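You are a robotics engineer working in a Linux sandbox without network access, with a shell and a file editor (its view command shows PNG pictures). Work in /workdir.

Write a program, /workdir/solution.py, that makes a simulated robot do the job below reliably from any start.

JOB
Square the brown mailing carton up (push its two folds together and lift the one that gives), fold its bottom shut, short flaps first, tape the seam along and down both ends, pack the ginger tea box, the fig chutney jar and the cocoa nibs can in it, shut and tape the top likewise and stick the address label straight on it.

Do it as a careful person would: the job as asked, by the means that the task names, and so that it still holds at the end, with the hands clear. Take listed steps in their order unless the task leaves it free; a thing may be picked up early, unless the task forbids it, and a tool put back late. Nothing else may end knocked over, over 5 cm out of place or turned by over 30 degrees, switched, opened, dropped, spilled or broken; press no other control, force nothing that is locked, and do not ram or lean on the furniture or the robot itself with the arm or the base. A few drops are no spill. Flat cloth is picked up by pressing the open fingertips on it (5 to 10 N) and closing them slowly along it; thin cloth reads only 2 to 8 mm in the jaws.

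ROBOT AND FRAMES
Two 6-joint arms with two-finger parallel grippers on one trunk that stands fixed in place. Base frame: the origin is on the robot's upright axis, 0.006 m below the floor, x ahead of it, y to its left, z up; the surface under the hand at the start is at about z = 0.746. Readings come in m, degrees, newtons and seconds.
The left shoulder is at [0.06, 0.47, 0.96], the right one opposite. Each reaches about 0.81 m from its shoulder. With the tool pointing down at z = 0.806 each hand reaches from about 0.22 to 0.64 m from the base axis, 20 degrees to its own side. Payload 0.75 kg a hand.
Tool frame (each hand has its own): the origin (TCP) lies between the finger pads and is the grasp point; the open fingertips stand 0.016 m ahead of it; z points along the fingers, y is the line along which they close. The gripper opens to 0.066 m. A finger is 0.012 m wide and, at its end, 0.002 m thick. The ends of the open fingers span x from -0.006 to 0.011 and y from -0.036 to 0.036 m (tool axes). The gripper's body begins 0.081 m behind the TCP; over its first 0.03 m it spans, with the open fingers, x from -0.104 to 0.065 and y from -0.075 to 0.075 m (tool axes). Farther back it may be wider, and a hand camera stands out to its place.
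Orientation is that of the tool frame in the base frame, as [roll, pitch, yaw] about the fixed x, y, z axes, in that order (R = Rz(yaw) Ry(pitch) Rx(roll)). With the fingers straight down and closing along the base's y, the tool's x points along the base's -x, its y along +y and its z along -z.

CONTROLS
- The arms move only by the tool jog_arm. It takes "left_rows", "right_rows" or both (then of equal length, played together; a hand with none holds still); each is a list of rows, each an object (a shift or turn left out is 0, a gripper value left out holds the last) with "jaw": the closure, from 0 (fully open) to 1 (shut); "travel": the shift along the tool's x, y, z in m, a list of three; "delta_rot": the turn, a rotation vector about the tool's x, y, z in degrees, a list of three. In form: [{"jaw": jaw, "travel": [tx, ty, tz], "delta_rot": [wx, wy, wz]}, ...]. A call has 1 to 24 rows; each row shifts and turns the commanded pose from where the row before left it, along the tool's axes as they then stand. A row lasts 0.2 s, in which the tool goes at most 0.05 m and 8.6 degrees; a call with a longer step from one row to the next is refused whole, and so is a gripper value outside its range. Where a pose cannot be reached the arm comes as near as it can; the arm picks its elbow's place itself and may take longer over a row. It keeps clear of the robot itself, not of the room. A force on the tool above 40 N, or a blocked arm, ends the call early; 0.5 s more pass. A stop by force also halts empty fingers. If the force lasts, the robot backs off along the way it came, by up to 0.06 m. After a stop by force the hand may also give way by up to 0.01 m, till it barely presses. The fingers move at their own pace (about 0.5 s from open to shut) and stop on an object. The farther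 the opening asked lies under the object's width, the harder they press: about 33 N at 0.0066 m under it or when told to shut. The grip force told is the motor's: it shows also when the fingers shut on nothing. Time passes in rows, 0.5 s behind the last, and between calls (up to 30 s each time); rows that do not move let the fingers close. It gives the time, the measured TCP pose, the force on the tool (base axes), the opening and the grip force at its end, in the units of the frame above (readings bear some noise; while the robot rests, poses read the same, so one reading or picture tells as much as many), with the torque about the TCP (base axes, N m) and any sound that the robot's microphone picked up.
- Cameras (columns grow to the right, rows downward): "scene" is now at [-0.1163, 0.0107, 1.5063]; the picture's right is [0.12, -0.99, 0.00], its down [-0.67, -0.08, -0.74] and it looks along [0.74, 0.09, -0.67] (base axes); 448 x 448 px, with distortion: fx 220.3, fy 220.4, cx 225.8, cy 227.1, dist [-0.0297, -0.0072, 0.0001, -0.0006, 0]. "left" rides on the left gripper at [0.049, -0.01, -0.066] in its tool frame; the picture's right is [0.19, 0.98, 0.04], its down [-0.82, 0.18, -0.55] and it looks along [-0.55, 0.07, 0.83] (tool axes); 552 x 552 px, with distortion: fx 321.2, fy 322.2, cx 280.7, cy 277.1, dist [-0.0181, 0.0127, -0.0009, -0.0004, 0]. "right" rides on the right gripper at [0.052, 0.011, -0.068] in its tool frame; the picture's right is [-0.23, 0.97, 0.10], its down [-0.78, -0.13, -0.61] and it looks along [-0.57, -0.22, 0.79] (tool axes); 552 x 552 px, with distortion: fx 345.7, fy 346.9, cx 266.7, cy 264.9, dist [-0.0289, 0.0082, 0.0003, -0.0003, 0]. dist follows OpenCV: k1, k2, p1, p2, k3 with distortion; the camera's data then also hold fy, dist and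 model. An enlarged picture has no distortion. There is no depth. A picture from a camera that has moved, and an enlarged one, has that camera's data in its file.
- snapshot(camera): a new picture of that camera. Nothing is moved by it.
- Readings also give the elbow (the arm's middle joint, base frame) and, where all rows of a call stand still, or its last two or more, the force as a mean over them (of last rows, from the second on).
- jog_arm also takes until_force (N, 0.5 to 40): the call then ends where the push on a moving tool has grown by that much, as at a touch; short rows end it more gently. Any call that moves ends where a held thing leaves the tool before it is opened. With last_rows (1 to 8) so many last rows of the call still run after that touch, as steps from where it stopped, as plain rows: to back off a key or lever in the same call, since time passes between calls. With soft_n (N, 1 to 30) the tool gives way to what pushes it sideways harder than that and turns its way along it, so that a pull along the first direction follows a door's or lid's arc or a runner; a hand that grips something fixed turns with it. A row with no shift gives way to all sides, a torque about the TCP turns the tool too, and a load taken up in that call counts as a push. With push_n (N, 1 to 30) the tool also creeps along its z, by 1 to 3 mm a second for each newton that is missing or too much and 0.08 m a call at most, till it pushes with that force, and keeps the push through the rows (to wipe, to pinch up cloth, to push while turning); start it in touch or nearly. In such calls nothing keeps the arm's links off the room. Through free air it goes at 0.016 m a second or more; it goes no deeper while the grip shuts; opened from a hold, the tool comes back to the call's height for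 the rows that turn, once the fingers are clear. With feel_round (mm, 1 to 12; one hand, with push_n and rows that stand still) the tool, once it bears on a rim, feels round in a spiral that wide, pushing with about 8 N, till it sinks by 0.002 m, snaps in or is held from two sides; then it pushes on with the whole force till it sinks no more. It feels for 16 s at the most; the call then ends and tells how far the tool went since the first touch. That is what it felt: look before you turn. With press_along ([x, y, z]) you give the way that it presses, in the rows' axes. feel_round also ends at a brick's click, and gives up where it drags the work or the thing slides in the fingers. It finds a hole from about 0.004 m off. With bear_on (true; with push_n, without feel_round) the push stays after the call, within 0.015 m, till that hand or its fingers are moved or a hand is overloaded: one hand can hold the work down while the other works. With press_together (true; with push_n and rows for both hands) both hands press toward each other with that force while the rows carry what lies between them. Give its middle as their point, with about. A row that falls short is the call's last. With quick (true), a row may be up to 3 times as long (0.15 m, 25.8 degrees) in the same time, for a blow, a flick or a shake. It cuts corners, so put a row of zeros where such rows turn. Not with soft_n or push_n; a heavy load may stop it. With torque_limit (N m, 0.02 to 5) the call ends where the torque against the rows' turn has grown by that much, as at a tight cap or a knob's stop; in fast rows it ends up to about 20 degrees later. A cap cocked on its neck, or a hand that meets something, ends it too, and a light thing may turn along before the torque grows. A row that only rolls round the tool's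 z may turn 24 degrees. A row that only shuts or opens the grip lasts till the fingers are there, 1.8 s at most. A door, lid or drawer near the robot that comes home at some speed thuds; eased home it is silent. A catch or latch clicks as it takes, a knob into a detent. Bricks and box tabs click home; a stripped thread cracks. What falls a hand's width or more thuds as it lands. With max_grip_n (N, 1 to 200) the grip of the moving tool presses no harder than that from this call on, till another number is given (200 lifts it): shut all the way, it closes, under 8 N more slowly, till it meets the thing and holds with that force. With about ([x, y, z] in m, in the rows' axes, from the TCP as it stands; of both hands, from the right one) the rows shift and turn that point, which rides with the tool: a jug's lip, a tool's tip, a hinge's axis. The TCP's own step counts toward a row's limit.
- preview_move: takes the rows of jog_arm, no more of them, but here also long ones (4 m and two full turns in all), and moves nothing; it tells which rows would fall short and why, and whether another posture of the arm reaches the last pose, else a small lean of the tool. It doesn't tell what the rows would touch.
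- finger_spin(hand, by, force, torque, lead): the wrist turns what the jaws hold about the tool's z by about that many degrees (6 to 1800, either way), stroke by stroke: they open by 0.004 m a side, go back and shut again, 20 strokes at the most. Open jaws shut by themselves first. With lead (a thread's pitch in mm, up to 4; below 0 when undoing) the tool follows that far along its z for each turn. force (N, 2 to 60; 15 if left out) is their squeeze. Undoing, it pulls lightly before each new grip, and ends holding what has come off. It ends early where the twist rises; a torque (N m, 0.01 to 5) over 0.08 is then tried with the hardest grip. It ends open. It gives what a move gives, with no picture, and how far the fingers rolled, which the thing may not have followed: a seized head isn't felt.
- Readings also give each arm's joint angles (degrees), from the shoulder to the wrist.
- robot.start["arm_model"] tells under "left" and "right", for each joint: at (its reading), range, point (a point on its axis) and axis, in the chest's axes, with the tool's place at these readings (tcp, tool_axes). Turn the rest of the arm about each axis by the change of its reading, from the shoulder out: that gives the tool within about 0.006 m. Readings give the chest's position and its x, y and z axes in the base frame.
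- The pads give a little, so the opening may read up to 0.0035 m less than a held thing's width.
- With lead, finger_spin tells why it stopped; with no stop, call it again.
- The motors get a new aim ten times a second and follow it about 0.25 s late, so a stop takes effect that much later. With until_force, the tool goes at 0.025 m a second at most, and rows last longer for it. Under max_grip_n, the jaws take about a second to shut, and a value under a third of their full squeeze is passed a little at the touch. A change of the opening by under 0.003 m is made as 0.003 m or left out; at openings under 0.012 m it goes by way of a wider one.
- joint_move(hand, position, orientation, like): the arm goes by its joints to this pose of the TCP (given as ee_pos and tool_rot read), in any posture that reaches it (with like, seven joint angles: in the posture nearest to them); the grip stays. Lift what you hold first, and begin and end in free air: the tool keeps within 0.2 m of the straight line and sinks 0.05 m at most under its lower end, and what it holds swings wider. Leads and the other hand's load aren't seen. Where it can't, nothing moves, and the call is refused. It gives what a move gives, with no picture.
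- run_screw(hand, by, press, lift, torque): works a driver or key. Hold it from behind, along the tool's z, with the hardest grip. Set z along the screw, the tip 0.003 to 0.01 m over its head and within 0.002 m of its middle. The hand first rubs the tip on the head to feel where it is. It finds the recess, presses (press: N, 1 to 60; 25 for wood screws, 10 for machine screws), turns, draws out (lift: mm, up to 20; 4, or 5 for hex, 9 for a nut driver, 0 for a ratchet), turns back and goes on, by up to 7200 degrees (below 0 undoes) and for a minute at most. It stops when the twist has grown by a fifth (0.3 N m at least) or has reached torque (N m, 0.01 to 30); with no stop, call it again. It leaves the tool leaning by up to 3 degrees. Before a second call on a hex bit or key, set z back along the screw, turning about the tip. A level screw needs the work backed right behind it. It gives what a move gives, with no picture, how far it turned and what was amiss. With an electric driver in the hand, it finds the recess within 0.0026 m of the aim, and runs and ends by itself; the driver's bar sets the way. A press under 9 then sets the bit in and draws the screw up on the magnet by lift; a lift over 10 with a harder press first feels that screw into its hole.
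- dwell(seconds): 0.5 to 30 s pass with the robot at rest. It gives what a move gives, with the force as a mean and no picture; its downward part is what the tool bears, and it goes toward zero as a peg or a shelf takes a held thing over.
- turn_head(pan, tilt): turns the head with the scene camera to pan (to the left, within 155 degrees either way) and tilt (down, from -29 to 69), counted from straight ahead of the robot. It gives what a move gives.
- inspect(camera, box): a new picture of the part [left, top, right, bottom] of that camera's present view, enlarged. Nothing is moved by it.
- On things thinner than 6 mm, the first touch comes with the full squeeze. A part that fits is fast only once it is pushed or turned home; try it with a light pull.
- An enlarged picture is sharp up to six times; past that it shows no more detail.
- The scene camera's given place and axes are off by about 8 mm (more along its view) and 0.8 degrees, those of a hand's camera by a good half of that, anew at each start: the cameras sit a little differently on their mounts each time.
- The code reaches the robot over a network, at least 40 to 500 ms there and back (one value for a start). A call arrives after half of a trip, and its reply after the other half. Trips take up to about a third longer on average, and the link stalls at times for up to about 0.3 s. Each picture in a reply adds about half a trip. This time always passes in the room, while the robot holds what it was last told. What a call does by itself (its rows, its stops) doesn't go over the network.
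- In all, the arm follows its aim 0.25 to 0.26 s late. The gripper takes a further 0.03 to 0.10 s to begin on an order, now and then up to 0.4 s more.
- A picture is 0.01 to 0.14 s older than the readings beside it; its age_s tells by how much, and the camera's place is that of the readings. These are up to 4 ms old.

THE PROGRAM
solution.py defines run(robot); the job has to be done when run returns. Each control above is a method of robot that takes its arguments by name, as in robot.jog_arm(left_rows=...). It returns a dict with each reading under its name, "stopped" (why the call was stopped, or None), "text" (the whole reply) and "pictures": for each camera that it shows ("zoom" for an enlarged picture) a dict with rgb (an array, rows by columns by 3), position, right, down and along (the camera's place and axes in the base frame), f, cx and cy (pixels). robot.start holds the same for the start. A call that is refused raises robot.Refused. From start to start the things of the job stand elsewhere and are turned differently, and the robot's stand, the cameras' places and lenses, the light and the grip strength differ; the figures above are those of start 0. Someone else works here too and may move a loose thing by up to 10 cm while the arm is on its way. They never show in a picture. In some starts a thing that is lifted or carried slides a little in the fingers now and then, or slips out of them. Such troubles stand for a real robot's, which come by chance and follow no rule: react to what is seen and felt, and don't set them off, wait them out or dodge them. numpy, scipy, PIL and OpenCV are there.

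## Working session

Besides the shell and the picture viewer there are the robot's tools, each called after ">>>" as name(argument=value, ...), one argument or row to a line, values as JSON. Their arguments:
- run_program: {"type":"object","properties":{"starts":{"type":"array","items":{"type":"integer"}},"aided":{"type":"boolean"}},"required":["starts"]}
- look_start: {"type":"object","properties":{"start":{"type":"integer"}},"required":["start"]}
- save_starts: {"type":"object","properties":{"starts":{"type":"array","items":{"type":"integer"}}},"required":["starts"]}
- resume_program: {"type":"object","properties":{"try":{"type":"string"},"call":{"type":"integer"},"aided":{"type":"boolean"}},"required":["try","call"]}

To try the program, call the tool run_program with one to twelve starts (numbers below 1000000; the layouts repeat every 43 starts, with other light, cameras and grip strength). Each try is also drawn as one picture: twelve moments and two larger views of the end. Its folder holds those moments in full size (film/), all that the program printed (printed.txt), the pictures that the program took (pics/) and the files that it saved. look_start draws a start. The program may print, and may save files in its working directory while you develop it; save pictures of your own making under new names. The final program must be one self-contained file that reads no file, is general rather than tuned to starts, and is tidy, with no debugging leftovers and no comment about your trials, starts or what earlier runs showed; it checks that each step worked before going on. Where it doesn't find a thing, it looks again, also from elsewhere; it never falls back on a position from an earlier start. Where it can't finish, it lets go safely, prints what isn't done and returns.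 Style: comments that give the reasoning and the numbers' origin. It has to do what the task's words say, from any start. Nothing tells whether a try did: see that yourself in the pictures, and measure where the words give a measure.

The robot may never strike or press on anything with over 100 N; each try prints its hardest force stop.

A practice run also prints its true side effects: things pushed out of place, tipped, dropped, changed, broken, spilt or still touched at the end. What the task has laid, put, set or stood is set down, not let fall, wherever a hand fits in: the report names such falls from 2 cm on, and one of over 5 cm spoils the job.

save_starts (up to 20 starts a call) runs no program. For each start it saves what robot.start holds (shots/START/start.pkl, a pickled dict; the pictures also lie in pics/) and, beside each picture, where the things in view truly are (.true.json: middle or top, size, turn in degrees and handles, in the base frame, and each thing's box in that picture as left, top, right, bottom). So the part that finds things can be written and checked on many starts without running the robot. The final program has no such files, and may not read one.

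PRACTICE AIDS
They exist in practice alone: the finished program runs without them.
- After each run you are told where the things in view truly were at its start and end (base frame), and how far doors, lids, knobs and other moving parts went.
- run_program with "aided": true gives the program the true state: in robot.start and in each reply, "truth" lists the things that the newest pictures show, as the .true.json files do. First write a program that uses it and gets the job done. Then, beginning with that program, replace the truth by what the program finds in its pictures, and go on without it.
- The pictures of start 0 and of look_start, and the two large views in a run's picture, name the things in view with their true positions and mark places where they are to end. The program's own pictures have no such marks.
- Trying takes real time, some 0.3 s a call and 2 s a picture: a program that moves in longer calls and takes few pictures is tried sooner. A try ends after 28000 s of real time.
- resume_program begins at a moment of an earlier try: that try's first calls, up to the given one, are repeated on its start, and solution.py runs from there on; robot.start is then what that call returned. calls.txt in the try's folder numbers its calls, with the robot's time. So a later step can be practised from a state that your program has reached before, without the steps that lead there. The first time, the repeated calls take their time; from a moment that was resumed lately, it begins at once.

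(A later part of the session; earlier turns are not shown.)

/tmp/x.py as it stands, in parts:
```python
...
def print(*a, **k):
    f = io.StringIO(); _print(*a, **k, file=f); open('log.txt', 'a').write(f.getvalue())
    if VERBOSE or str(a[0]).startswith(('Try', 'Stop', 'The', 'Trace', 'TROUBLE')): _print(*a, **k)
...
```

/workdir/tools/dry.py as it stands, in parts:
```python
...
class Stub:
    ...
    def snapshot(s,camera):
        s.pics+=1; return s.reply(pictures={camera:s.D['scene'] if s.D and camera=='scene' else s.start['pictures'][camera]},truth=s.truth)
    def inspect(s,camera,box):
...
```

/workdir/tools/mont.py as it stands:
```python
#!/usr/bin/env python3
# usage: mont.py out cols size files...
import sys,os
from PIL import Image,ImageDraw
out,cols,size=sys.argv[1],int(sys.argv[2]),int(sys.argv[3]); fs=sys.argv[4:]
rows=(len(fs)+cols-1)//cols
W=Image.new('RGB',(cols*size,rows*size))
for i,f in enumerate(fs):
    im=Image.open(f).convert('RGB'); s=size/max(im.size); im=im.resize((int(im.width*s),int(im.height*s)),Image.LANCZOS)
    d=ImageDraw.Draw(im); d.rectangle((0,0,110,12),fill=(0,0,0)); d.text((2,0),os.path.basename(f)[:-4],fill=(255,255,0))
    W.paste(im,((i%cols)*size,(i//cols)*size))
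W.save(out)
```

```bash
cd /workdir; for r in $(ls -d runs/1[012][0-9]_start*); do [ -f $r/log.txt ] && echo $r $(grep -B2 "^== 2" $r/log.txt | head -2| grep -o 'moved.*skew=[0-9.]*\|rw=[0-9]*' | tr '\n' ' '); done | grep skew | awk '{$1=substr($1,6); print}' | paste - - | cut -c1-150
```

```text
103_start101 moved [ 2 20] skew=84.6 rw=81	103_start103 moved [8 4] skew=90.3 rw=88
103_start104 moved [2 0] skew=89.8 rw=89	103_start89 moved [4 7] skew=86.4 rw=88
103_start92 moved [-3 -2] skew=88.6 rw=89	103_start94 moved [3 9] skew=87 rw=88
103_start95 moved [ 4 21] skew=84.1 rw=84	103_start97 moved [-2 20] skew=84.3
103_start98 moved [-1 0] skew=79.7 rw=80	103_start99 moved [3 3] skew=89.6 rw=90
105_start129 moved [ 6 19] skew=83.1 rw=83	105_start135 moved [-9 0] skew=87.8 rw=89
105_start137 moved [3 0] skew=88.6 rw=88	105_start140 moved [ 2 21] skew=84.2
105_start141 moved [ 4 20] skew=83.9 rw=81	105_start142 moved [ 5 15] skew=86.9 rw=87
105_start143 moved [ 0 -1] skew=79.5 rw=80	105_start145 moved [ 1 20] skew=82.7 rw=80
105_start146 moved [15 20] skew=86.1 rw=83	105_start148 moved [14 16] skew=86.6 rw=87
108_start130 moved [4 1] skew=89.5	108_start131 moved [4 2] skew=88.6 rw=89
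108_start134 moved [ 0 14] skew=86.2	108_start136 moved [ 4 21] skew=82.6 rw=81
108_start138 moved [ 1 20] skew=83.7 rw=82	108_start139 moved [ 3 -2] skew=88.9 rw=90
108_start144 moved [0 0] skew=79.5 rw=80	108_start146 moved [10 19] skew=86.4 rw=82
110_start172 moved [ 8 19] skew=85.2 rw=80	110_start175 moved [11 22] skew=85.8 rw=84
110_start176 moved [ 0 -6] skew=91.1 rw=89	110_start177 moved [ 2 -1] skew=88.4 rw=89
110_start178 moved [-7 -2] skew=87.8 rw=89	110_start179 moved [ 1 20] skew=84.2 rw=82
110_start180 moved [ 2 -1] skew=87.8 rw=89	110_start183 moved [ 1 20] skew=84.6
110_start189 moved [ 8 20] skew=84.5 rw=81	111_start173 moved [-2 19] skew=84.5 rw=84
111_start181 moved [1 9] skew=86.1 rw=87	111_start182 moved [3 0] skew=88.7 rw=89
111_start184 moved [ 6 12] skew=87.2 rw=87	111_start185 moved [ 2 20] skew=84.1 rw=82
111_start186 moved [ 2 21] skew=84.9 rw=82	111_start187 moved [5 6] skew=88.4 rw=88
111_start188 moved [-1 20] skew=83.7 rw=81	111_start190 moved [2 5] skew=90 rw=80
111_start191 moved [ 6 20] skew=82.6 rw=80	113_start216 moved [1 2] skew=88.6
113_start219 moved [7 8] skew=89.3 rw=87	113_start221 moved [-5 -4] skew=88.6 rw=89
113_start222 moved [ 3 13] skew=85.9 rw=86	113_start223 moved [15 19] skew=84.3 rw=81
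113_start225 moved [2 1] skew=87 rw=88	113_start228 moved [ 2 21] skew=85.2 rw=82
113_start231 moved [ 0 20] skew=86 rw=84	113_start233 moved [2 7] skew=86.8 rw=88
113_start234 moved [13 20] skew=84.6 rw=83	114_start20 moved [ 3 15] skew=86.1 rw=86
114_start21 moved [-2 4] skew=87.9 rw=88	114_start22 moved [2 3] skew=87.7 rw=88
114_start23 moved [ 3 20] skew=84.6 rw=83	114_start24 moved [ 5 22] skew=85.1 rw=83
114_start26 moved [2 8] skew=89	114_start27 moved [0 2] skew=87.4 rw=87
114_start28 moved [1 6] skew=86.5 rw=86	114_start29 moved [0 7] skew=88.3 rw=89
116_start22 moved [6 1] skew=90.5 rw=88	118_start25 moved [ 0 14] skew=86.7 rw=81
121_start63 moved [-1 20] skew=85.6 rw=85	121_start64 moved [-1 20] skew=87.3 rw=86
121_start65 moved [ 1 20] skew=84 rw=82	121_start66 moved [ 8 21] skew=85.6 rw=83
121_start67 moved [10 23] skew=86.4 rw=83	121_start68 moved [1 4] skew=89.4 rw=80
121_start69 moved [ 3 22] skew=84	121_start70 moved [15 20] skew=84.3 rw=80
121_start71 moved [1 8] skew=85.1 rw=86	121_start72 moved [2 2] skew=88.3 rw=88
127_start170 moved [ 4 15] skew=89.1 rw=82	127_start174 moved [0 5] skew=88.1 rw=88
127_start198 moved [-1 20] skew=83.7	127_start213 moved [ 5 19] skew=84.5 rw=80
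127_start214 moved [4 3] skew=88.3 rw=88	128_start171 moved [ 1 -18] skew=96.8 rw=74
128_start174 moved [ 4 20] skew=84 rw=83	128_start214 moved [ 1 20] skew=84 rw=83
128_start220 moved [ 2 21] skew=84.4 rw=83	128_start221 moved [-9 -2] skew=88.6 rw=89
128_start223 moved [ 6 20] skew=84.5 rw=81	128_start227 moved [5 7] skew=88.4 rw=88
128_start237 moved [ 4 10] skew=87.3 rw=88	128_start238 moved [-4 20] skew=84.9
128_start240 moved [3 9] skew=85.7 rw=86	129_start171 moved [0 1] skew=73.8 rw=74
```

```bash
cd /workdir; cat > solution.py <<'E'
import cv2
def run(robot):
    for c in ('left', 'right'):
        r = robot.snapshot(camera=c); cv2.imwrite(c + '.jpg', r['pictures'][c]['rgb'][..., ::-1])
    r = robot.snapshot(camera='scene'); cv2.imwrite('scene.jpg', r['pictures']['scene']['rgb'][..., ::-1])
    import numpy as np
    p = r['pictures']['scene']; d = np.array([.35, -.12, .83]) - p['position']; z = d @ p['along']
    u, v = p['cx'] + p['f'] * (d @ p['right']) / z, p['cy'] + p['f'] * (d @ p['down']) / z
    r = robot.inspect(camera='scene', box=[int(u - 55), int(v - 55), int(u + 55), int(v + 55)]); cv2.imwrite('zoom.jpg', r['pictures']['zoom']['rgb'][..., ::-1])
    for t in r['truth']:
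        if 'carton' in t['name']: print(t['name'][14:], t['centre'], t.get('now'))
E
```

```text
(no output)
```

>>> resume_program(
  try="129_start171",
  call=235,
  aided=true,
)

```text
start 171: the program ran to its end; ended at 518 s after 4 calls; force stops 0; side effects: parcel right is still touched; picture: runs/131_start171/film.png
truly, at the start (base frame, m): brown mailing carton middle [0.329, -0.336, 0.734], turned -115.0 degrees; ginger tea box middle [0.254, 0.011, 0.763], turned -128.0 degrees; brown mailing carton inside top [0.288, -0.317, 0.811], turned -115.0 degrees; fig chutney jar middle [0.321, -0.049, 0.765], turned -81.0 degrees; cocoa nibs can middle [0.343, 0.024, 0.768], turned -85.0 degrees; address label middle [0.451, -0.024, 0.807], turned -105.0 degrees; label feeder middle [0.476, -0.031, 0.77], turned -105.0 degrees; brown mailing carton back top flap middle [0.347, -0.509, 0.743], turned to 0.0 degrees (shut 90.0, open 0.0); brown mailing carton back wall middle [0.266, -0.472, 0.743], turned to 178.0 degrees (shut 90.0, open 0.0); brown mailing carton front top flap middle [0.409, -0.373, 0.734], turned to 0.0 degrees (shut 90.0, open 0.0); brown mailing carton left top flap middle [0.421, -0.339, 0.74], turned to 0.0 degrees (shut 90.0, open 0.0); brown mailing carton left wall middle [0.343, -0.304, 0.74], turned to 2.0 degrees (shut 90.0, open 0.0); brown mailing carton back bottom flap middle [0.186, -0.435, 0.743], turned to 0.0 degrees (shut 90.0, open 0.0); brown mailing carton front bottom flap middle [0.248, -0.299, 0.734], turned to 0.0 degrees (shut 90.0, open 0.0); brown mailing carton left bottom flap middle [0.266, -0.269, 0.74], turned to 0.0 degrees (shut 90.0, open 0.0); carton leaflet middle [0.644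, -0.397, 0.865], turned -93.0 degrees
truly, at the end (base frame, m): brown mailing carton middle [0.345, -0.19, 0.734], turned -94.0 degrees; ginger tea box middle [0.391, 0.179, 0.763], turned 65.0 degrees; fig chutney jar middle [0.415, -0.741, 0.765], turned -28.0 degrees; cocoa nibs can middle [0.381, -0.642, 0.768], turned -143.0 degrees; address label middle [0.471, 0.08, 0.807], turned -115.0 degrees; brown mailing carton right wall middle [0.336, -0.313, 0.81], turned to 81.1 degrees (shut 90.0, open 0.0); brown mailing carton left wall middle [0.351, -0.09, 0.81], turned to 81.1 degrees (shut 90.0, open 0.0); brown mailing carton left top flap middle [0.436, -0.096, 0.81], turned to 0.0 degrees (shut 90.0, open 0.0); brown mailing carton right bottom flap middle [0.252, -0.308, 0.81], turned to -0.0 degrees (shut 90.0, open 0.0); brown mailing carton right top flap middle [0.421, -0.319, 0.81], turned to -0.0 degrees (shut 90.0, open 0.0); brown mailing carton left bottom flap middle [0.267, -0.084, 0.81], turned to 0.0 degrees (shut 90.0, open 0.0); brown mailing carton back wall middle [0.343, -0.213, 0.886], turned to 98.9 degrees (shut 90.0, open 0.0); brown mailing carton back bottom flap middle [0.254, -0.207, 0.886], turned to 0.0 degrees (shut 90.0, open 0.0); brown mailing carton back top flap middle [0.432, -0.219, 0.886], turned to 0.0 degrees (shut 90.0, open 0.0); brown mailing carton front bottom flap middle [0.256, -0.184, 0.734], turned to 0.0 degrees (shut 90.0, open 0.0); label feeder middle [0.494, 0.069, 0.77], turned -115.0 degrees
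truly, parts that move: brown mailing carton back top flap turns from 90 (shut) to 0 (open) degrees: 0 at the start, 0 to 0 on the way, 0 at the end; brown mailing carton back wall turns from 90 (shut) to 0 (open) degrees: 178 at the start, 52.2 to 178 on the way, 98.9 at the end; brown mailing carton front top flap turns from 90 (shut) to 0 (open) degrees: 0 at the start, 0 to 0.1 on the way, 0.1 at the end; brown mailing carton left top flap turns from 90 (shut) to 0 (open) degrees: 0 at the start, 0 to 0 on the way, 0 at the end; brown mailing carton left wall turns from 90 (shut) to 0 (open) degrees: 2 at the start, 2 to 127.8 on the way, 81.1 at the end; brown mailing carton back bottom flap turns from 90 (shut) to 0 (open) degrees: 0 at the start, 0 to 0 on the way, 0 at the end; brown mailing carton front bottom flap turns from 90 (shut) to 0 (open) degrees: 0 at the start, 0 to 0 on the way, 0 at the end; brown mailing carton left bottom flap turns from 90 (shut) to 0 (open) degrees: 0 at the start, 0 to 0 on the way, 0 at the end
carton [0.345, -0.19, 0.734] None
carton right wall [0.336, -0.313, 0.81] 81.1
carton left wall [0.351, -0.09, 0.81] 81.1
carton left top flap [0.436, -0.096, 0.81] 0.0
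carton right bottom flap [0.252, -0.308, 0.81] -0.0
carton right top flap [0.421, -0.319, 0.81] -0.0
carton left bottom flap [0.267, -0.084, 0.81] 0.0
carton back wall [0.343, -0.213, 0.886] 98.9
carton back bottom flap [0.254, -0.207, 0.886] 0.0
carton back top flap [0.432, -0.219, 0.886] 0.0
carton front bottom flap [0.256, -0.184, 0.734] 0.0
```

```bash
cd /workdir/runs/131_start171; ../../tools/mont.py /tmp/m.png 3 520 zoom.jpg left.jpg right.jpg
```

```text
(no output)
```

View /tmp/m.png

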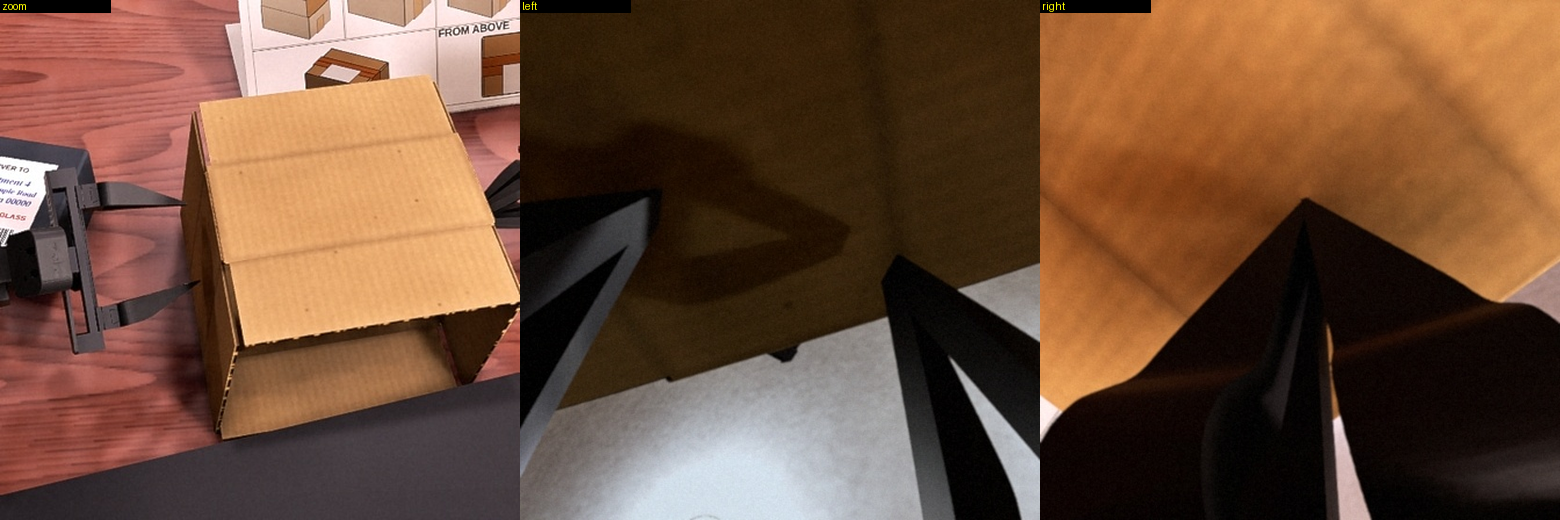

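```bash
cd /workdir; head -75 runs/128_start171/log.txt | cut -c1-170; cat src/5_calibration.py
```

```text
== -1 calibrate the arms n=0 t=0
  8 look leaflet q0.71 (0.571 -0.375 -7) moved [10 -2]  err [19 17] -4 
  12 look flat_carton q0.77 (0.338 -0.317 -115) moved [ 0 -1] 
        true tilt 0 yaw -115.0 mid [ 0.298 -0.404  0.738] bbf=0 btf=0 bw=178
  13 look flat_carton q0.77 (0.339 -0.318 -115) moved [-2  2] 
        true tilt 0 yaw -115.0 mid [ 0.298 -0.404  0.738] bbf=0 btf=0 bw=178
  14 look flat_carton q0.35 (0.463 -0.036 -98) moved [2 0] 
        true tilt 0 yaw -115.0 mid [ 0.298 -0.404  0.738] bbf=0 btf=0 bw=178
== 0 find the things n=56 t=138
  58 look leaflet q0.91 (0.553 -0.393 -4) moved [ 0 -1]  err [ 1 -1] -1 
  62 look flat_carton q0.85 (0.330 -0.334 -115) moved [0 0] 
        true tilt 0 yaw -115.0 mid [ 0.298 -0.404  0.738] bbf=0 btf=0 bw=178
  63 look tape_gun q0.71 (0.269 -0.737 -63) moved [-1  1]  err [-2  4] 1 
  64 look feeder q0.82 (0.479 -0.029 -105) moved [1 0]  err [3 2] -0 
  65 look tea_box q0.93 (0.256 0.013 -129) moved [0 0] length=0.0792 width=0.0416 height=0.0615 err [2 2] -1 [0.079, 0.042, 0.062]
  66 look can q0.90 (0.347 0.027 -90) moved [-1  0] width=0.0521 height=0.0691 err [4 3] -0 [0.05, 0.05, 0.071]
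  67 look jar q0.93 (0.322 -0.047 -90) moved [-1  0] width=0.053 height=0.0665 err [1 2] -0 [0.052, 0.052, 0.066]
== 1 square the carton up n=68 t=138
  69 look flat_carton q0.85 (0.330 -0.335 -114) moved [0 0] 
        true tilt 0 yaw -115.0 mid [ 0.298 -0.404  0.738] bbf=0 btf=0 bw=178
  spot (0.330 -0.260 -83) 0.003 ['gin', 'coc', 'fig'] 2s
  spot (0.330 -0.230 -90) 0.013 ['gin', 'coc', 'fig'] 2s
  spot (0.365 -0.207 -74) 0.008 ['gin', 'coc', 'fig'] 19s
  70 look tea_box q0.94 (0.256 0.014 -129) moved [0 0] length=0.0794 width=0.042 height=0.0612 err [2 3] -1 [0.079, 0.042, 0.062]
  71 look can q0.90 (0.347 0.027 -90) moved [0 0] width=0.0512 height=0.0673 err [4 3] -0 [0.05, 0.05, 0.071]
  72 look jar q0.93 (0.323 -0.047 -90) moved [0 0] width=0.053 height=0.0658 err [2 2] -0 [0.052, 0.052, 0.066]
  73 look feeder q0.81 (0.479 -0.029 -105) moved [0 0]  err [2 1] -0 
  74 enter right 0.006 #4 [59. 52. 39.  4. 97. 30.] ['pick', 'hover']
  77 look can(hand) q0.92 (0.345 0.025 -90) moved [-2 -2] width=0.0489 height=0.0678 err [2 1] -0 [0.05, 0.05, 0.071]
  78 look tea_box q0.93 (0.255 0.013 -129) moved [-1  0] length=0.0792 width=0.0417 height=0.064 err [1 2] -1 [0.079, 0.042, 0.062]
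  79 look jar q0.94 (0.323 -0.047 -90) moved [0 0] width=0.053 height=0.066 err [2 2] -0 [0.052, 0.052, 0.066]
  81 look can(hand) q0.88 (0.347 0.026 -90) moved [2 1] width=0.0534 height=0.0691 err [4 2] -0 [0.05, 0.05, 0.071]
  82 grip right off [ 1 -1 -1] width 49.3
  90 look can(hand) q0.91 (0.383 -0.641 -28) moved [ 3 -1] width=0.0534 height=0.0681 err [2 1] -0 [0.05, 0.05, 0.071]
  91 enter left 0.009 #2 [-60.  21.  98.  -7.  48.  74.] ['pick', 'hover']
  94 look tea_box(hand) q0.89 (0.240 0.001 -130) moved [-16 -13] length=0.0796 width=0.041 height=0.064 err [-14 -10] -2 [0.079, 0.042, 0.062]
  95 look can q0.95 (0.381 -0.642 -28) moved [-2  0] width=0.0512 height=0.0711 err [0 0] -0 [0.05, 0.05, 0.071]
  96 look jar q0.92 (0.322 -0.047 -90) moved [0 0] width=0.0531 height=0.0664 err [1 2] -0 [0.052, 0.052, 0.066]
  96 enter left 0.001 #0 [-61.  29.  85. -10.  63.  74.] ['pick', 'hover']
  98 look tea_box(hand) q0.99 (0.239 -0.003 -130) moved [-2 -3] length=0.0782 width=0.0415 height=0.0619 err [-15 -14] -2 [0.079, 0.042, 0.062]
  99 look can q0.95 (0.381 -0.642 -28) moved [-2 -1] width=0.0516 height=0.0699 err [0 0] -0 [0.05, 0.05, 0.071]
  100 look jar q0.88 (0.322 -0.047 -90) moved [0 0] width=0.0531 height=0.0662 err [1 2] -0 [0.052, 0.052, 0.066]
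  102 look tea_box(hand) q0.97 (0.237 -0.006 -130) moved [-2 -3] length=0.0823 width=0.0435 height=0.056 err [-17 -17] -2 [0.079, 0.042, 0.062]
  103 grip left off [-1  2  1] width 40.6
  112 look tea_box(hand) q0.93 (0.380 0.161 63) moved [0 1] length=0.0785 width=0.0421 height=0.0616 err [-11 -18] -2 [0.079, 0.042, 0.062]
  116 look jar(hand) q0.89 (0.322 -0.047 -90) moved [0 0] width=0.0523 height=0.068 err [1 2] -0 [0.052, 0.052, 0.066]
  117 look tea_box q0.72 (0.391 0.178 66) moved [11 17] length=0.078 width=0.0413 height=0.0638 err [ 0 -1] 1 [0.079, 0.042, 0.062]
  118 look can q0.18 (0.380 -0.620 -28) moved [-2 21] width=0.0491 height=0.0671 err [-1 22] -0 [0.05, 0.05, 0.071]
  119 look can q0.44 (0.512 -0.563 -28) moved [129  78] width=0.0598 height=0.0742 err [131  79] -0 [0.05, 0.05, 0.071]
  120 look can q0.43 (0.514 -0.559 -28) moved [2 4] width=0.06 height=0.067 err [133  83] -0 [0.05, 0.05, 0.071]
  122 look jar(hand) q0.89 (0.322 -0.048 -90) moved [0 0] width=0.0526 height=0.067 err [1 1] -0 [0.052, 0.052, 0.066]
  123 look tea_box q0.91 (0.399 0.184 64) moved [7 6] length=0.0794 width=0.0421 height=0.0561 err [8 5] -1 [0.079, 0.042, 0.062]
  124 look can q0.18 (0.380 -0.620 -28) moved [-2 21] width=0.0491 height=0.0671 err [-1 22] -0 [0.05, 0.05, 0.071]
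  125 look can q0.38 (0.245 -0.685 -28) moved [-137  -43] width=0.0596 height=0.067 err [-136  -43] -0 [0.05, 0.05, 0.071]
  126 look can q0.39 (0.245 -0.688 -28) moved [-1 -3] width=0.054 height=0.0676 err [-136  -46] -0 [0.05, 0.05, 0.071]
  128 look jar(hand) q0.91 (0.322 -0.049 -90) moved [ 0 -1] width=0.0535 height=0.0647 err [1 0] -0 [0.052, 0.052, 0.066]
  129 grip right off [0 0 1] width 43.0
  137 look jar(hand) q0.87 (0.416 -0.741 -37) moved [-4 -1] width=0.0536 height=0.064 err [1 0] -0 [0.052, 0.052, 0.066]
  146 look feeder q0.80 (0.503 0.058 -105) moved [2 5]  err [4 2] -0 
  spot (0.330 -0.230 -90) 0.013 [] 1s
  149 look flat_carton q0.83 (0.330 -0.335 -115) moved [0 0] 
        true tilt 0 yaw -115.0 mid [ 0.298 -0.404  0.738] bbf=0 btf=0 bw=178 fbf=0 ftf=0 lbf=0 ltf=0 lw=2
  150 look tea_box q0.91 (0.399 0.184 64) moved [8 6] length=0.0795 width=0.042 height=0.056 err [8 5] -1 [0.079, 0.042, 0.062]
  151 look can q0.95 (0.381 -0.642 -28) moved [-2  0] width=0.0512 height=0.071 err [0 0] -0 [0.05, 0.05, 0.071]
  152 look jar q0.73 (0.416 -0.742 -37) moved [ 0 -1] width=0.0525 height=0.0642 err [ 1 -1] -0 [0.052, 0.052, 0.066]
  156 look flat_carton q0.85 (0.316 -0.258 -114) moved [ 3 -1] 
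        true tilt 0 yaw -114.0 mid [ 0.284 -0.328  0.738] btf=0 bw=178
  spot (0.326 -0.228 -90) 0.013 [] 0s
  156 enter left 0.008 #7 [-65.  48.  76. -93.  13. 102.] ['make_room', 'drag']
  160 look flat_carton q0.81 (0.315 -0.258 -114) moved [0 0] 
        true tilt 0 yaw -114.0 mid [ 0.284 -0.328  0.738] bbf=0 btf=0 bw=178 fbf=0 ftf=0 lbf=0 ltf=0 lw=2
  161 look tea_box q0.52 (0.390 0.188 71) moved [-2 10] length=0.0807 width=0.04 height=0.056 err [-1  9] 6 [0.079, 0.042, 0.062]
  162 look tea_box q0.36 (0.236 0.106 82) moved [-156  -72] length=0.078 width=0.05 height=0.0572 err [-155  -73] 17 [0.079, 0.042, 0.062]
  163 look tea_box q0.31 (0.231 0.089 84) moved [ -4 -16] length=0.078 width=0.0457 height=0.0581 err [-160  -90] 19 [0.079, 0.042, 0.062]
  164 look can q0.95 (0.381 -0.642 -28) moved [-2 -1] width=0.0513 height=0.0709 err [0 0] -0 [0.05, 0.05, 0.071]
# ------------------------------------------------------------------------------- calibration

# The hands truly lie up to 6 degrees from their readings, some 2 cm at the fingertips, and the
# carton's folds are 7 mm thick. So all three cameras look at the table, patches of its grain
# are matched between their pictures, and one fit gives what makes the pictures agree:
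# the table's height, how the scene camera sits, and for each arm its joints' zero errors, how
# it stands on its foot and how its camera sits. These are their likely sizes, in mm and degrees.
SPREAD = np.r_[10, 5, 5, 7, .5, .5, .5, np.tile(np.r_[.6, .6, .6, 2.5, 1.5, 2, 3, 3, 3, .3, .3, .3,
                                                      3, 3, 5, .4, .4, .4], 2)]
GROUND = np.stack(np.meshgrid(np.arange(.1, .85, .001), np.arange(-.9, .45, .001), indexing='ij'), -1)
PATCH = 22


def grain(view, surface):
    """The picture laid onto the surface, with only its fine pattern left, and where it covers a patch."""
    pixels = view.project(surface).astype(np.float32)
    flat = cv2.remap(view.rgb, pixels, None, cv2.INTER_LINEAR)
    # The robot is dark; and a surface seen from afar or at a slant has no grain left.
    rays = surface - view.camera.p
    sharp = np.einsum('ijk,ijk->ij', rays, rays) < .003 * view.focal * -rays[..., 2]
    valid = cv2.erode(np.float32(sharp & (flat[..., 0] > 70)), np.ones((9, 9)))

    def mean(image, width):
        return (cv2.GaussianBlur(image * valid, (0, 0), width)
                / (cv2.GaussianBlur(valid, (0, 0), width) + 1e-4))

    light = np.log(cv2.cvtColor(flat, cv2.COLOR_RGB2GRAY) + np.float32(10))
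    pattern = mean(light, 1) - mean(light, 4)
    return pattern / (np.sqrt(mean(pattern ** 2, 6)) + .003) * valid, cv2.blur(valid, (2 * PATCH, 2 * PATCH)) > .8


def shift_between(first, second, row, column, reach):
    """By how many cells a patch of the first pattern lies off in the second; None if unclear."""
    def around(image, half):
        return image[row - half:row + half + 1, column - half:column + half + 1]

    like = cv2.matchTemplate(around(second, PATCH + reach), around(first, PATCH), cv2.TM_CCOEFF_NORMED)
    _, best, _, (j, i) = cv2.minMaxLoc(like)
    if best < .5 or min(i, j) == 0 or max(i, j) == 2 * reach:
        return None
    (a, b, c), (d, _, e), (f, g, h) = like[i - 1:i + 2, j - 1:j + 2]
    mixed = (c + f - a - h) / 4
    curve = np.array([[2 * best - b - g, mixed], [mixed, 2 * best - d - e]])
    rival = cv2.circle(like, (j, i), 4, 0, -1).max()
    # Straight grain fixes one direction only, and the carton's flutes repeat.
    if np.linalg.eigvalsh(curve)[0] < .004 or rival > best - .05:
        return None
    return vec(i, j) - reach + np.linalg.solve(curve, vec(g - b, e - d) / 2)


def match_grain(views, surface, reach, dice):
    """Pairs of sightings of one spot: the views' numbers, and the spot as each of them places it."""
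    patterns, covered = zip(*(grain(view, surface) for view in views))
    pairs, spots = [], []
    edge = PATCH + reach + 2
    for row, column in itertools.product(*(range(edge, size - edge, 18) for size in surface.shape[:2])):
        seen = dice.permutation(np.flatnonzero([mask[row, column] for mask in covered]))
        for a, b in [*zip(seen, seen[1:]), *zip(seen, seen[2:])]:
            if norm(views[a].camera.p - views[b].camera.p) > .01:
                shift = shift_between(patterns[a], patterns[b], row, column, reach)
                if shift is not None:
                    pairs.append((a, b))
                    spots.append(surface[row, column] + [ZERO, (*shift / 1000, 0)])
    return np.array(pairs), np.array(spots)


def calibrate(shots, arms, table, relief, dice):
    """Corrects the arms from shots (view, arm or None, joint readings) of the table with `relief`
    lying on it. Gives the table's height, how the scene camera sits, and the outline of the part
    of the table that several pictures have shown to be there."""
    told = [view.camera for view, _, _ in shots]

    def slip(errors):
        return Pose(errors[:3] / 1000, twist(errors[3:]))

    def cameras(errors):
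        for arm, (offset, foot, seat) in zip(arms, errors[7:].reshape(2, 3, 6)):
            arm.correct(offset, slip(foot), slip(seat))
        return [arm.camera(camera, read) if arm else camera @ slip(errors[1:7])
                for camera, (_, arm, read) in zip(told, shots)]

    def paired(errors):
        places, axes = zip(*((camera.p, camera.R) for camera in cameras(errors)))
        return np.array(places)[pairs] - Z * errors[0] / 1000, np.array(axes)[pairs]

    def misses(errors):
        """How far apart (mm) the two rays of each pair meet the surface."""
        places, axes = paired(errors)
        ways = np.einsum('...ij,...j', axes, rays)
        hits = places + ways * (spots - places)[..., 2:] / ways[..., 2:]
        return 1000 * (hits[:, 0, :2] - hits[:, 1, :2])

    errors, views = np.zeros(len(SPREAD)), [view for view, _, _ in shots]
    for reach, loose, tight in ((45, 30, 2), (25, 10, 1), (5, 1.5, .5)):
        for view, camera in zip(views, cameras(errors)):
            view.camera = camera.shifted(-Z * errors[0] / 1000)
        pairs, spots = match_grain(views, np.dstack([GROUND, relief + table]), reach, dice)
        if len(pairs) < 100:
            raise Trouble('the table shows too little pattern to calibrate the arms')
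        places, axes = paired(errors)
        rays = np.einsum('...ji,...j', axes, spots - places)
        # However many patches a picture has, they share its errors and count as 25 at most.
        share = np.sqrt(np.minimum(1, 25 / np.bincount(pairs.ravel())[pairs].min(1)))
        for tolerance in np.geomspace(loose, tight, 10):
            miss = misses(errors)
            weight = (share / tolerance / (1 + (miss ** 2).sum(1) / tolerance ** 2))[:, None]
            slopes = np.array([((misses(errors + step) - miss) / .01 * weight).ravel()
                               for step in .01 * np.eye(len(errors))])
            errors = errors - np.linalg.solve(slopes @ slopes.T + np.diag(SPREAD ** -2),
                                              slopes @ (miss * weight).ravel() + errors / SPREAD ** 2)
    agree = norm(misses(errors), axis=1) < 1
    counts = np.bincount(pairs[agree].ravel(), minlength=len(shots))
    for arm in arms:
        if sum(count > 30 for count, shot in zip(counts, shots) if shot[1] is arm) < 5:
            raise Trouble(f'the pictures of the {arm.side} hand do not agree with each other')
    seen, times = np.unique(spots[agree, 0, :2], axis=0, return_counts=True)
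    return table + errors[0] / 1000, slip(errors[1:7]), cv2.convexHull(np.float32(seen[times > 1]))
```

```bash
cd /workdir; cat src/6_scene.py; sed -n 1,95p src/2_arms.py
```

```text
# ---------------------------------------------------------------------------- finding things

# Postures in which each hand's camera looks at the middle of the table from 0.2 to 0.3 m, with
# all joints as different as can be, so that their errors can be told apart.
LOOKOUTS = {
    'left': [(-57, 7, 101, 32, 52, 117), (-70, 1, 145, 93, 48, -5), (-61, 8, 112, -37, 36, -45),
             (-35, -20, 144, -68, 30, -71), (-56, 6, 123, -148, -24, -148),
             (2, 6, 137, 120, -72, -153), (-34, 7, 104, 143, -52, 63)],
    'right': [(-22, 7, 134, 59, 81, 11), (-1, 2, 116, 11, 58, -134), (-31, -12, 143, -122, -35, -96),
              (40, 8, 98, -154, -64, -80), (55, -3, 145, -117, 34, -4),
              (40, -20, 143, -18, 53, 81), (49, 7, 107, 148, -80, 137)]}
# High up and to the side, where an arm hides nothing from the scene camera.
PARKS = {'left': (.3, .47, 1.06), 'right': (.25, -.65, 1.08)}
# The right arm's foot hides this part of the table from the scene camera.
BLIND_SPOT = .14, -.72
# An outline that is really there lies on edges for this share of its length; for the smaller one
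# where it hardly stands out from the table. Misplaced ones reach up to 0.55.
SURE, FAINT = .66, .6


class Scene:
    """What is where on the table, as the cameras show it."""

    def __init__(self, rig):
        self.rig = rig
        self.table, self.seat, self.top = .742, Pose(), None     # until they are calibrated
        self.whole = None
        self.carton = self.gun = self.feeder = self.leaflet = None
        self.goods = []
        # Until the things are found, keep above anything as tall as the goods, and out of the
        # far middle of the table, where a leaflet stands up.
        self.unknown = [block(Pose(), (.1, -1.2, .5), (1.3, .8, .83)),
                        block(Pose(), (.55, -.7, .7), (1, .12, 1.02))]

    def blocks(self, *but):
        things = [self.carton, self.gun, self.feeder, self.leaflet, *self.goods]
        return self.unknown + [part for thing in things if thing and thing not in but for part in thing.blocks()]

    def travel(self, arm, posture, width=None, but=()):
        top = block(Pose(), (0, -1.5, 0), (1.5, 1.5, self.table))
        self.rig.travel(arm, posture, [top, *BODY, *self.blocks(*but)], width)

    def park(self, arm):
        self.travel(arm, arm.solve([Pose(PARKS[arm.side], tool(0, 0))], 1)[0][0])

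    def zoom(self, points):
        """The part of the scene camera's view that holds the points, enlarged six times at most."""
        pixels = self.whole.project(np.reshape(points, (-1, 3)))
        size = len(self.whole.rgb)
        half = np.clip(np.ptp(pixels, axis=0).max() / 2 + 7, size / 12, size / 2)
        middle = np.clip((pixels.min(0) + pixels.max(0)) / 2, half, size - half)
        box = np.rint([*middle - half, *middle + half]).astype(int).tolist()
        view = View(self.rig.call('inspect', camera='scene', box=box)['pictures']['zoom'])
        view.camera = view.camera @ self.seat
        for arm in self.rig.arms:
            middles, radii = arm.balls(arm.read + arm.offset, load=NOTHING)
            view.hide(BASE, middles[0], radii)
        return view

    def hand_view(self, arm):
        view = View(self.rig.call('inspect', camera=arm.side, box=[16, 16, 536, 536])['pictures']['zoom'])
        view.camera = arm.camera(view.camera, arm.read)
        middles, radii = arm.balls(arm.read + arm.offset, load=NOTHING)
        view.hide((), middles[0], radii)
        return view

    def thirds(self, ignored=()):
        """The table within the arms' reach, in three overlapping parts: frame and picture of each,
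        without the blocks `ignored` and the leaflet, whose drawings could be taken for the things."""
        frames = [Pose((.44, y, self.table)) for y in (.12, -.22, -.58)]
        parts = [(frame, self.zoom(frame @ lattice((-.24, .26), (-.23, .23), (0,)))) for frame in frames]
        for _, view in parts:
            view.hide([*self.leaflet.blocks(), *ignored])
        return parts

    def far_part(self):
        frame = Pose((.62, -.25, self.table))
        return [(frame, self.zoom(frame @ lattice((-.15, .25), (-.45, .45), (0, .27))))]

    def tour(self):
        """A shot from each lookout that is free."""
        shots = []
        for arm in self.rig.arms:
            for posture in np.array(LOOKOUTS[arm.side], float):
                if arm.clearance(posture, self.leaflet.blocks())[0] > .02:
                    self.travel(arm, posture)
                    shots.append((self.hand_view(arm), arm, arm.read))
            self.park(arm)
        return shots

    def outline(self, thing, frame, reach, turned):
        yaw = {'yaw': turned} if thing.turned else {}
        return Outline(thing.model, frame, x=reach, y=reach, **yaw, **thing.sizes)

    def look(self, thing, frame, reach=.02, turned=8, arm=None):
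        """How a thing is seen near `frame`, by the scene camera or by that of an arm."""
        outline = self.outline(thing, frame, reach, turned)
        seen = outline.fit([self.hand_view(arm) if arm else self.zoom(outline.extent)])
        if thing in self.goods and any(good is not thing and norm(good.pose.p - seen.pose.p) < .03 for good in self.goods):
            seen.quality = 0    # the jar and the can are much alike
        return seen

    def peek(self, thing, frame):
        """The same for a wider range, seen from 0.33 m by the camera of a free hand that reaches there."""
        ways = [[Pose(frame.p, tool(yaw, tilt)) @ Pose((.13, 0, -.21))] for tilt in (0, 20) for yaw in range(0, 360, 45)]
        for arm in self.rig.arms:
            choice = arm.choose(ways, BODY + self.blocks(), self.rig.other(arm), width=WIDE)
            if choice.margin > .005 and not len(arm.load):
                self.travel(arm, choice.path[0], WIDE)
                seen = self.look(thing, frame, .12, thing.turned, arm=arm)
                self.park(arm)
                return seen
        return self.look(thing, frame)

    def guesses(self, thing, parts):
        """The likeliest place in each part of the table, the best first."""
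        guesses = [self.outline(thing, Pose((*frame.p[:2], thing.pose.p[2]), thing.pose.R), .26,
                                thing.turned).fit([view]) for frame, view in parts]
        return [guess.pose for guess in sorted(guesses, key=lambda guess: -guess.quality)]

    def estimate(self, thing, parts):
        """Takes the best of them, as no outline fits well before the camera is calibrated."""
        thing.seen = max((self.look(thing, guess) for guess in self.guesses(thing, parts)), key=lambda seen: seen.quality)
        return thing

    def search(self, thing, parts):
        """Looks closely at these places, then also from elsewhere and into the blind spot, till the thing is there."""
        guesses, blind = self.guesses(thing, parts), Pose((*BLIND_SPOT, thing.pose.p[2]), thing.pose.R)
        for look, guess in [*itertools.product([self.look, self.peek], guesses), (self.peek, blind)]:
            seen = look(thing, guess)
            if seen.quality > SURE:
                thing.seen = seen
                return True
        return False

    def locate(self, thing, parts):
        """The same, and if need be once more with new pictures."""
        if not self.search(thing, parts) and not self.search(thing, self.thirds()):
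            raise Trouble(f'the {thing.name} is nowhere to be seen')
        return thing

    def sight(self, thing, arm=None):
        """How a thing is seen where it should be, or failing that, round about."""
        seen = self.look(thing, thing.pose, arm=arm)
        # A fit at the very edge of the range may have a better one beyond it.
        if seen.quality > SURE and (arm or norm(seen.pose.p - thing.pose.p) < .015):
            return seen
        return max(seen, self.look(thing, self.look(thing, thing.pose, .13, 40).pose), key=lambda fit: fit.quality)

    def spot(self, thing, arm=None, least=SURE):
        """Notes that, if the thing is really there. Close to where it should be, the quality `least` will do."""
        seen = self.sight(thing, arm)
        if seen.quality > (least if norm(seen.pose.p - thing.pose.p) < .04 else SURE):
            thing.seen = seen
        return thing.seen is seen

    def find(self, thing, arm=None):
        """The same, and then with the arms out of the way, from above in case it is hidden, and all over the table."""
        if self.spot(thing, arm):
            return
        for each in self.rig.arms:
            self.park(each)
        if self.spot(thing, least=FAINT):
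            return
        if thing in (self.gun, *self.goods) and (seen := self.peek(thing, thing.pose)).quality > SURE:
            thing.seen = seen
        elif not self.search(thing, self.thirds()):
            # A jar or can that has slipped out of the fingers may have toppled, or the other way round.
            other = toppled(thing) if thing.turned is None else thing.upright
            if other and self.search(other, self.thirds(self.blocks(thing))):
                self.replace(thing, other)
            raise Trouble(f'the {thing.name} is not to be seen as it should be')

    def moved(self, thing, slack):
        """Another look, as someone may have moved the thing meanwhile. While it is hidden, it counts as unmoved."""
        before = thing.seen
        if self.spot(thing) and apart(before.pose, thing.pose) < slack:
            thing.seen = before     # that view was the freer one
        return thing.seen is not before

    def goods_moved(self, but=None):
        return [good for good in self.goods if good is not but and self.moved(good, .025)]

    def replace(self, good, other):
        self.goods[self.goods.index(good)] = other

    def taped_down(self):
        """How far the tape runs down the carton's left end. It is a deeper brown than the card
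        beside it, which has 1.7 times as much blue for its red, or more."""
        seen, depths = self.carton.seen, np.arange(.02, .06, .003)
        points = seen.pose @ np.array([[(y * cos(seen.skew) - END - CARD / 2, y, seen.rim + 2 * CARD - depth)
                                        for y in (-.014, -.006, .006, .014, -.042, -.034, .034, .042)] for depth in depths])
        view = self.zoom(points)
        blue = view.tints[view.index(view.project(points))][..., :2].prod(-1)
        return depths[np.median(blue[:, 4:], 1) < 1.35 * np.median(blue[:, :4], 1)].min(initial=.06)

    def on_table(self, points):
        """How far the outermost point lies within the part of the table that is known."""
        return min(cv2.pointPolygonTest(self.top, point[:2].tolist(), True) for point in points)

    def take_bearings(self):
        """Calibrates cameras and arms, starting from their told places."""
        for arm in self.rig.arms:
            arm.correct()
            self.park(arm)
        self.rig.call('turn_head', pan=-15, tilt=52)
        self.whole = View(self.rig.call('snapshot', camera='scene')['pictures']['scene'])
        self.leaflet = self.estimate(Thing('leaflet', leaflet, leaflet_room, Pose(Z * self.table), 30), self.far_part())
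        parts = self.thirds()
        self.carton = self.estimate(Thing('carton', flat_carton, flat_room, standing(Z * self.table, -90), 50), parts)
        x, y, _ = (self.carton.pose.inverse() @ np.dstack([GROUND, 0 * GROUND[..., 0]])).transpose(2, 0, 1)
        relief = ramp(x, (-END, WIDTH - END, WIDTH + END), (.0075, .0128, .0128), 0, 0) * (abs(y) < TUBE)
        shots = [(view, None, None) for _, view in parts] + self.tour()
        self.table, self.seat, self.top = calibrate(shots, self.rig.arms, self.table, relief, self.rig.dice)

    def survey(self):
        self.leaflet = self.locate(Thing('leaflet', leaflet, leaflet_room, Pose(Z * self.table), 30), self.far_part())
        self.carton.seen.pose = facing = standing(Z * self.table, -90)
        self.gun = Thing('tape gun', tape_gun, gun_room, facing.shifted(Z * GUN_HALF), 180)
        self.feeder = Thing('label feeder', feeder, feeder_room, facing, 80)
        self.goods = [
            Thing('ginger tea box', tea_box, goods_room, facing, 90,
                  length=(.078, .094), width=(.04, .05), height=(.056, .064)),
            Thing('cocoa nibs can', can, goods_room, facing, None, width=(.048, .06), height=(.067, .078)),
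            Thing('fig chutney jar', jar, goods_room, facing, None, width=(.05, .054), height=(.064, .068))]
        parts = self.thirds()
        for thing in (self.carton, self.gun, self.feeder, *self.goods):
            self.locate(thing, parts)
        self.unknown = []
        self.widen_table()

    def widen_table(self):
        """The calibration has seen a part of the table; adds what bears the carton, and the rest up to its side edges."""
        def add(points):
            self.top = cv2.convexHull(np.float32(np.vstack([self.top[:, 0], points[:, :2]])))

        add(self.carton.pose @ lattice((-END, END), (-WALL / 2,), (0,)))
        outline = Outline(table_sides, self.leaflet.pose, y=.15, yaw=22)
        seen = outline.fit([self.zoom(outline.extent)])
        if seen.quality > SURE:
            front = ((self.top[:, 0] - seen.pose.p[:2]) @ seen.pose.R[:2, 0]).min()
            add(seen.pose @ lattice((front + .05, .1), (.02 - TABLE_HALF, TABLE_HALF - .02), (0,)))
# -------------------------------------------------------------------------------------- arms

# The chain of the arm model: the upper arm is cranked, and the three wrist axes meet in a point.
UPPER_ARM, CRANK, FOREARM, HAND = .3058, 11.24, .3, .1998
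JOINT_LOW = vec(-175, -104, 2, -175, -105, -175)
JOINT_HIGH = vec(175, 70, 160, 175, 126, 175)
# How the soft joints lag behind their motors' aim: stiffness (N m / rad), the angle that
# friction holds back, and per m of lever of the arm's own weight, the droop and further friction.
STIFFNESS = vec(150, 265, 227, 78, 37, 10)
FRICTION = vec(.19, .25, .46, .24, .26, .2)
DROOP, DRAG = vec(0, 2, 1.25, 5, 3, 0), vec(0, 1.4, 0, 0, 0, 0)

# The fingers end in an edge along the tool's x: its middle, and its corners on the hand's slim
# and bulky sides. Then the back of a shut finger, 0.02 m from its end.
TIP, HEEL, TOE = vec(.003, 0, .016), vec(.009, 0, .016), vec(-.003, 0, .016)
KNUCKLE = vec(.005, .011, -.004)
WIDE, AMPLE = .066, .02
NOTHING = np.zeros((0, 4))
# The hand as balls (x, y, z, radius): the rail, the camera, the housing on the bulky side with
# its bracket, the motor. Then one finger, with y counted outwards from its pad.
HAND_BALLS = np.array([(.002, y, -.086, .027) for y in (-.055, -.028, 0, .028, .055)] + [
    (.052, 0, -.08, .022), (-.09, 0, -.118, .035), (-.045, 0, -.12, .025),
    (0, 0, -.125, .036), (0, 0, -.165, .04), (0, 0, -.2, .045)])
FINGER_BALLS = np.array([(.003, .002, .011, .005), (.003, .005, -.004, .01),
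                         (.003, .009, -.025, .016), (.002, .01, -.052, .026)])
# The robot's own plate with the foot of each arm on it, and then the mast of its head.
BASE = [block(Pose(), (-.2, -.61, .75), (.182, .61, .835))] + [
    block(Pose((.06, y, .8)), (-half, -half, 0), (half, half, height))
    for y in (.47, -.47) for half, height in ((.075, .12), (.055, .19))]
BODY = BASE + [block(Pose(), (-.3, -.1, .8), (-.02, .1, 1.65))]


class Arm:
    """One arm: its kinematics, its bulk and what its motors were last told."""

    def __init__(self, side):
        self.side = side
        sign = 1 if side == 'left' else -1
        self.mirror = vec(-sign, 1, 1, -sign, 1, -sign)
        self.told = Pose((.06, .47 * sign, .96))
        self.read = np.zeros(6)         # the last readings
        self.motors = np.zeros(6)       # the angles that the motors aim at
        self.anchored = False           # whether these are known for sure
        self.q = np.zeros(6)            # the true angles that this is meant to give
        self.slide = np.zeros(6)        # which way each joint last moved, -1 to 1
        self.push = ZERO
        self.width = WIDE               # the jaws' opening as read
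        self.correct()
        self.hold()

    def correct(self, offset=0, foot=Pose(), seat=Pose()):
        """Notes the true angles less the readings, and how the arm and its camera truly sit."""
        self.offset, self.shoulder, self.seat = offset, self.told @ foot, seat

    def hold(self, balls=NOTHING, weight=0, middle=ZERO, point=TIP, give=0):
        """Notes what the hand carries (tool frame), the point with which it then pushes, and how
        far a push twists it between the jaws (rad / N m); the other way round it wedges tight."""
        self.load, self.weight, self.middle, self.point, self.give = balls, weight, middle, point, give

    def links(self, q):
        """Elbow, wrist, the tool's axes and the six joint axes, for one posture or many."""
        waist = self.shoulder.R @ turn('z', q[..., 0])
        elbow = self.shoulder.p + waist @ turn('y', q[..., 1] + CRANK) @ Z * UPPER_ARM
        fore = waist @ turn('y', q[..., 1] + q[..., 2]) @ turn('z', q[..., 3])
        R = fore @ turn('y', q[..., 4]) @ turn('z', q[..., 5])
        axes = np.stack([waist @ Z, waist @ Y, waist @ Y, fore @ Z, fore @ Y, R @ Z], -2)
        return elbow, elbow + fore @ Z * FOREARM, R, axes

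    def pose_at(self, q):
        _, wrist, R, _ = self.links(q)
        return Pose(wrist + R @ Z * HAND, R)

    @property
    def aim(self):
        """Where the hand is meant to be."""
        return self.pose_at(self.q).shifted(ZERO, self.push)

    @property
    def pose(self):
        """Where the hand is."""
        return self.pose_at(self.read + self.offset)

    @property
    def height(self):
        """Of the point with which it pushes."""
        return (self.pose @ self.point)[2]

    def as_told(self, q):
        """The pose that the robot itself takes these angles to give."""
        return self.told @ self.shoulder.inverse() @ self.pose_at(q)

    def camera(self, told, read):
        """Where the hand's camera truly was, from its told place at these readings."""
        return self.pose_at(read + self.offset) @ self.as_told(read).inverse() @ told @ self.seat
```

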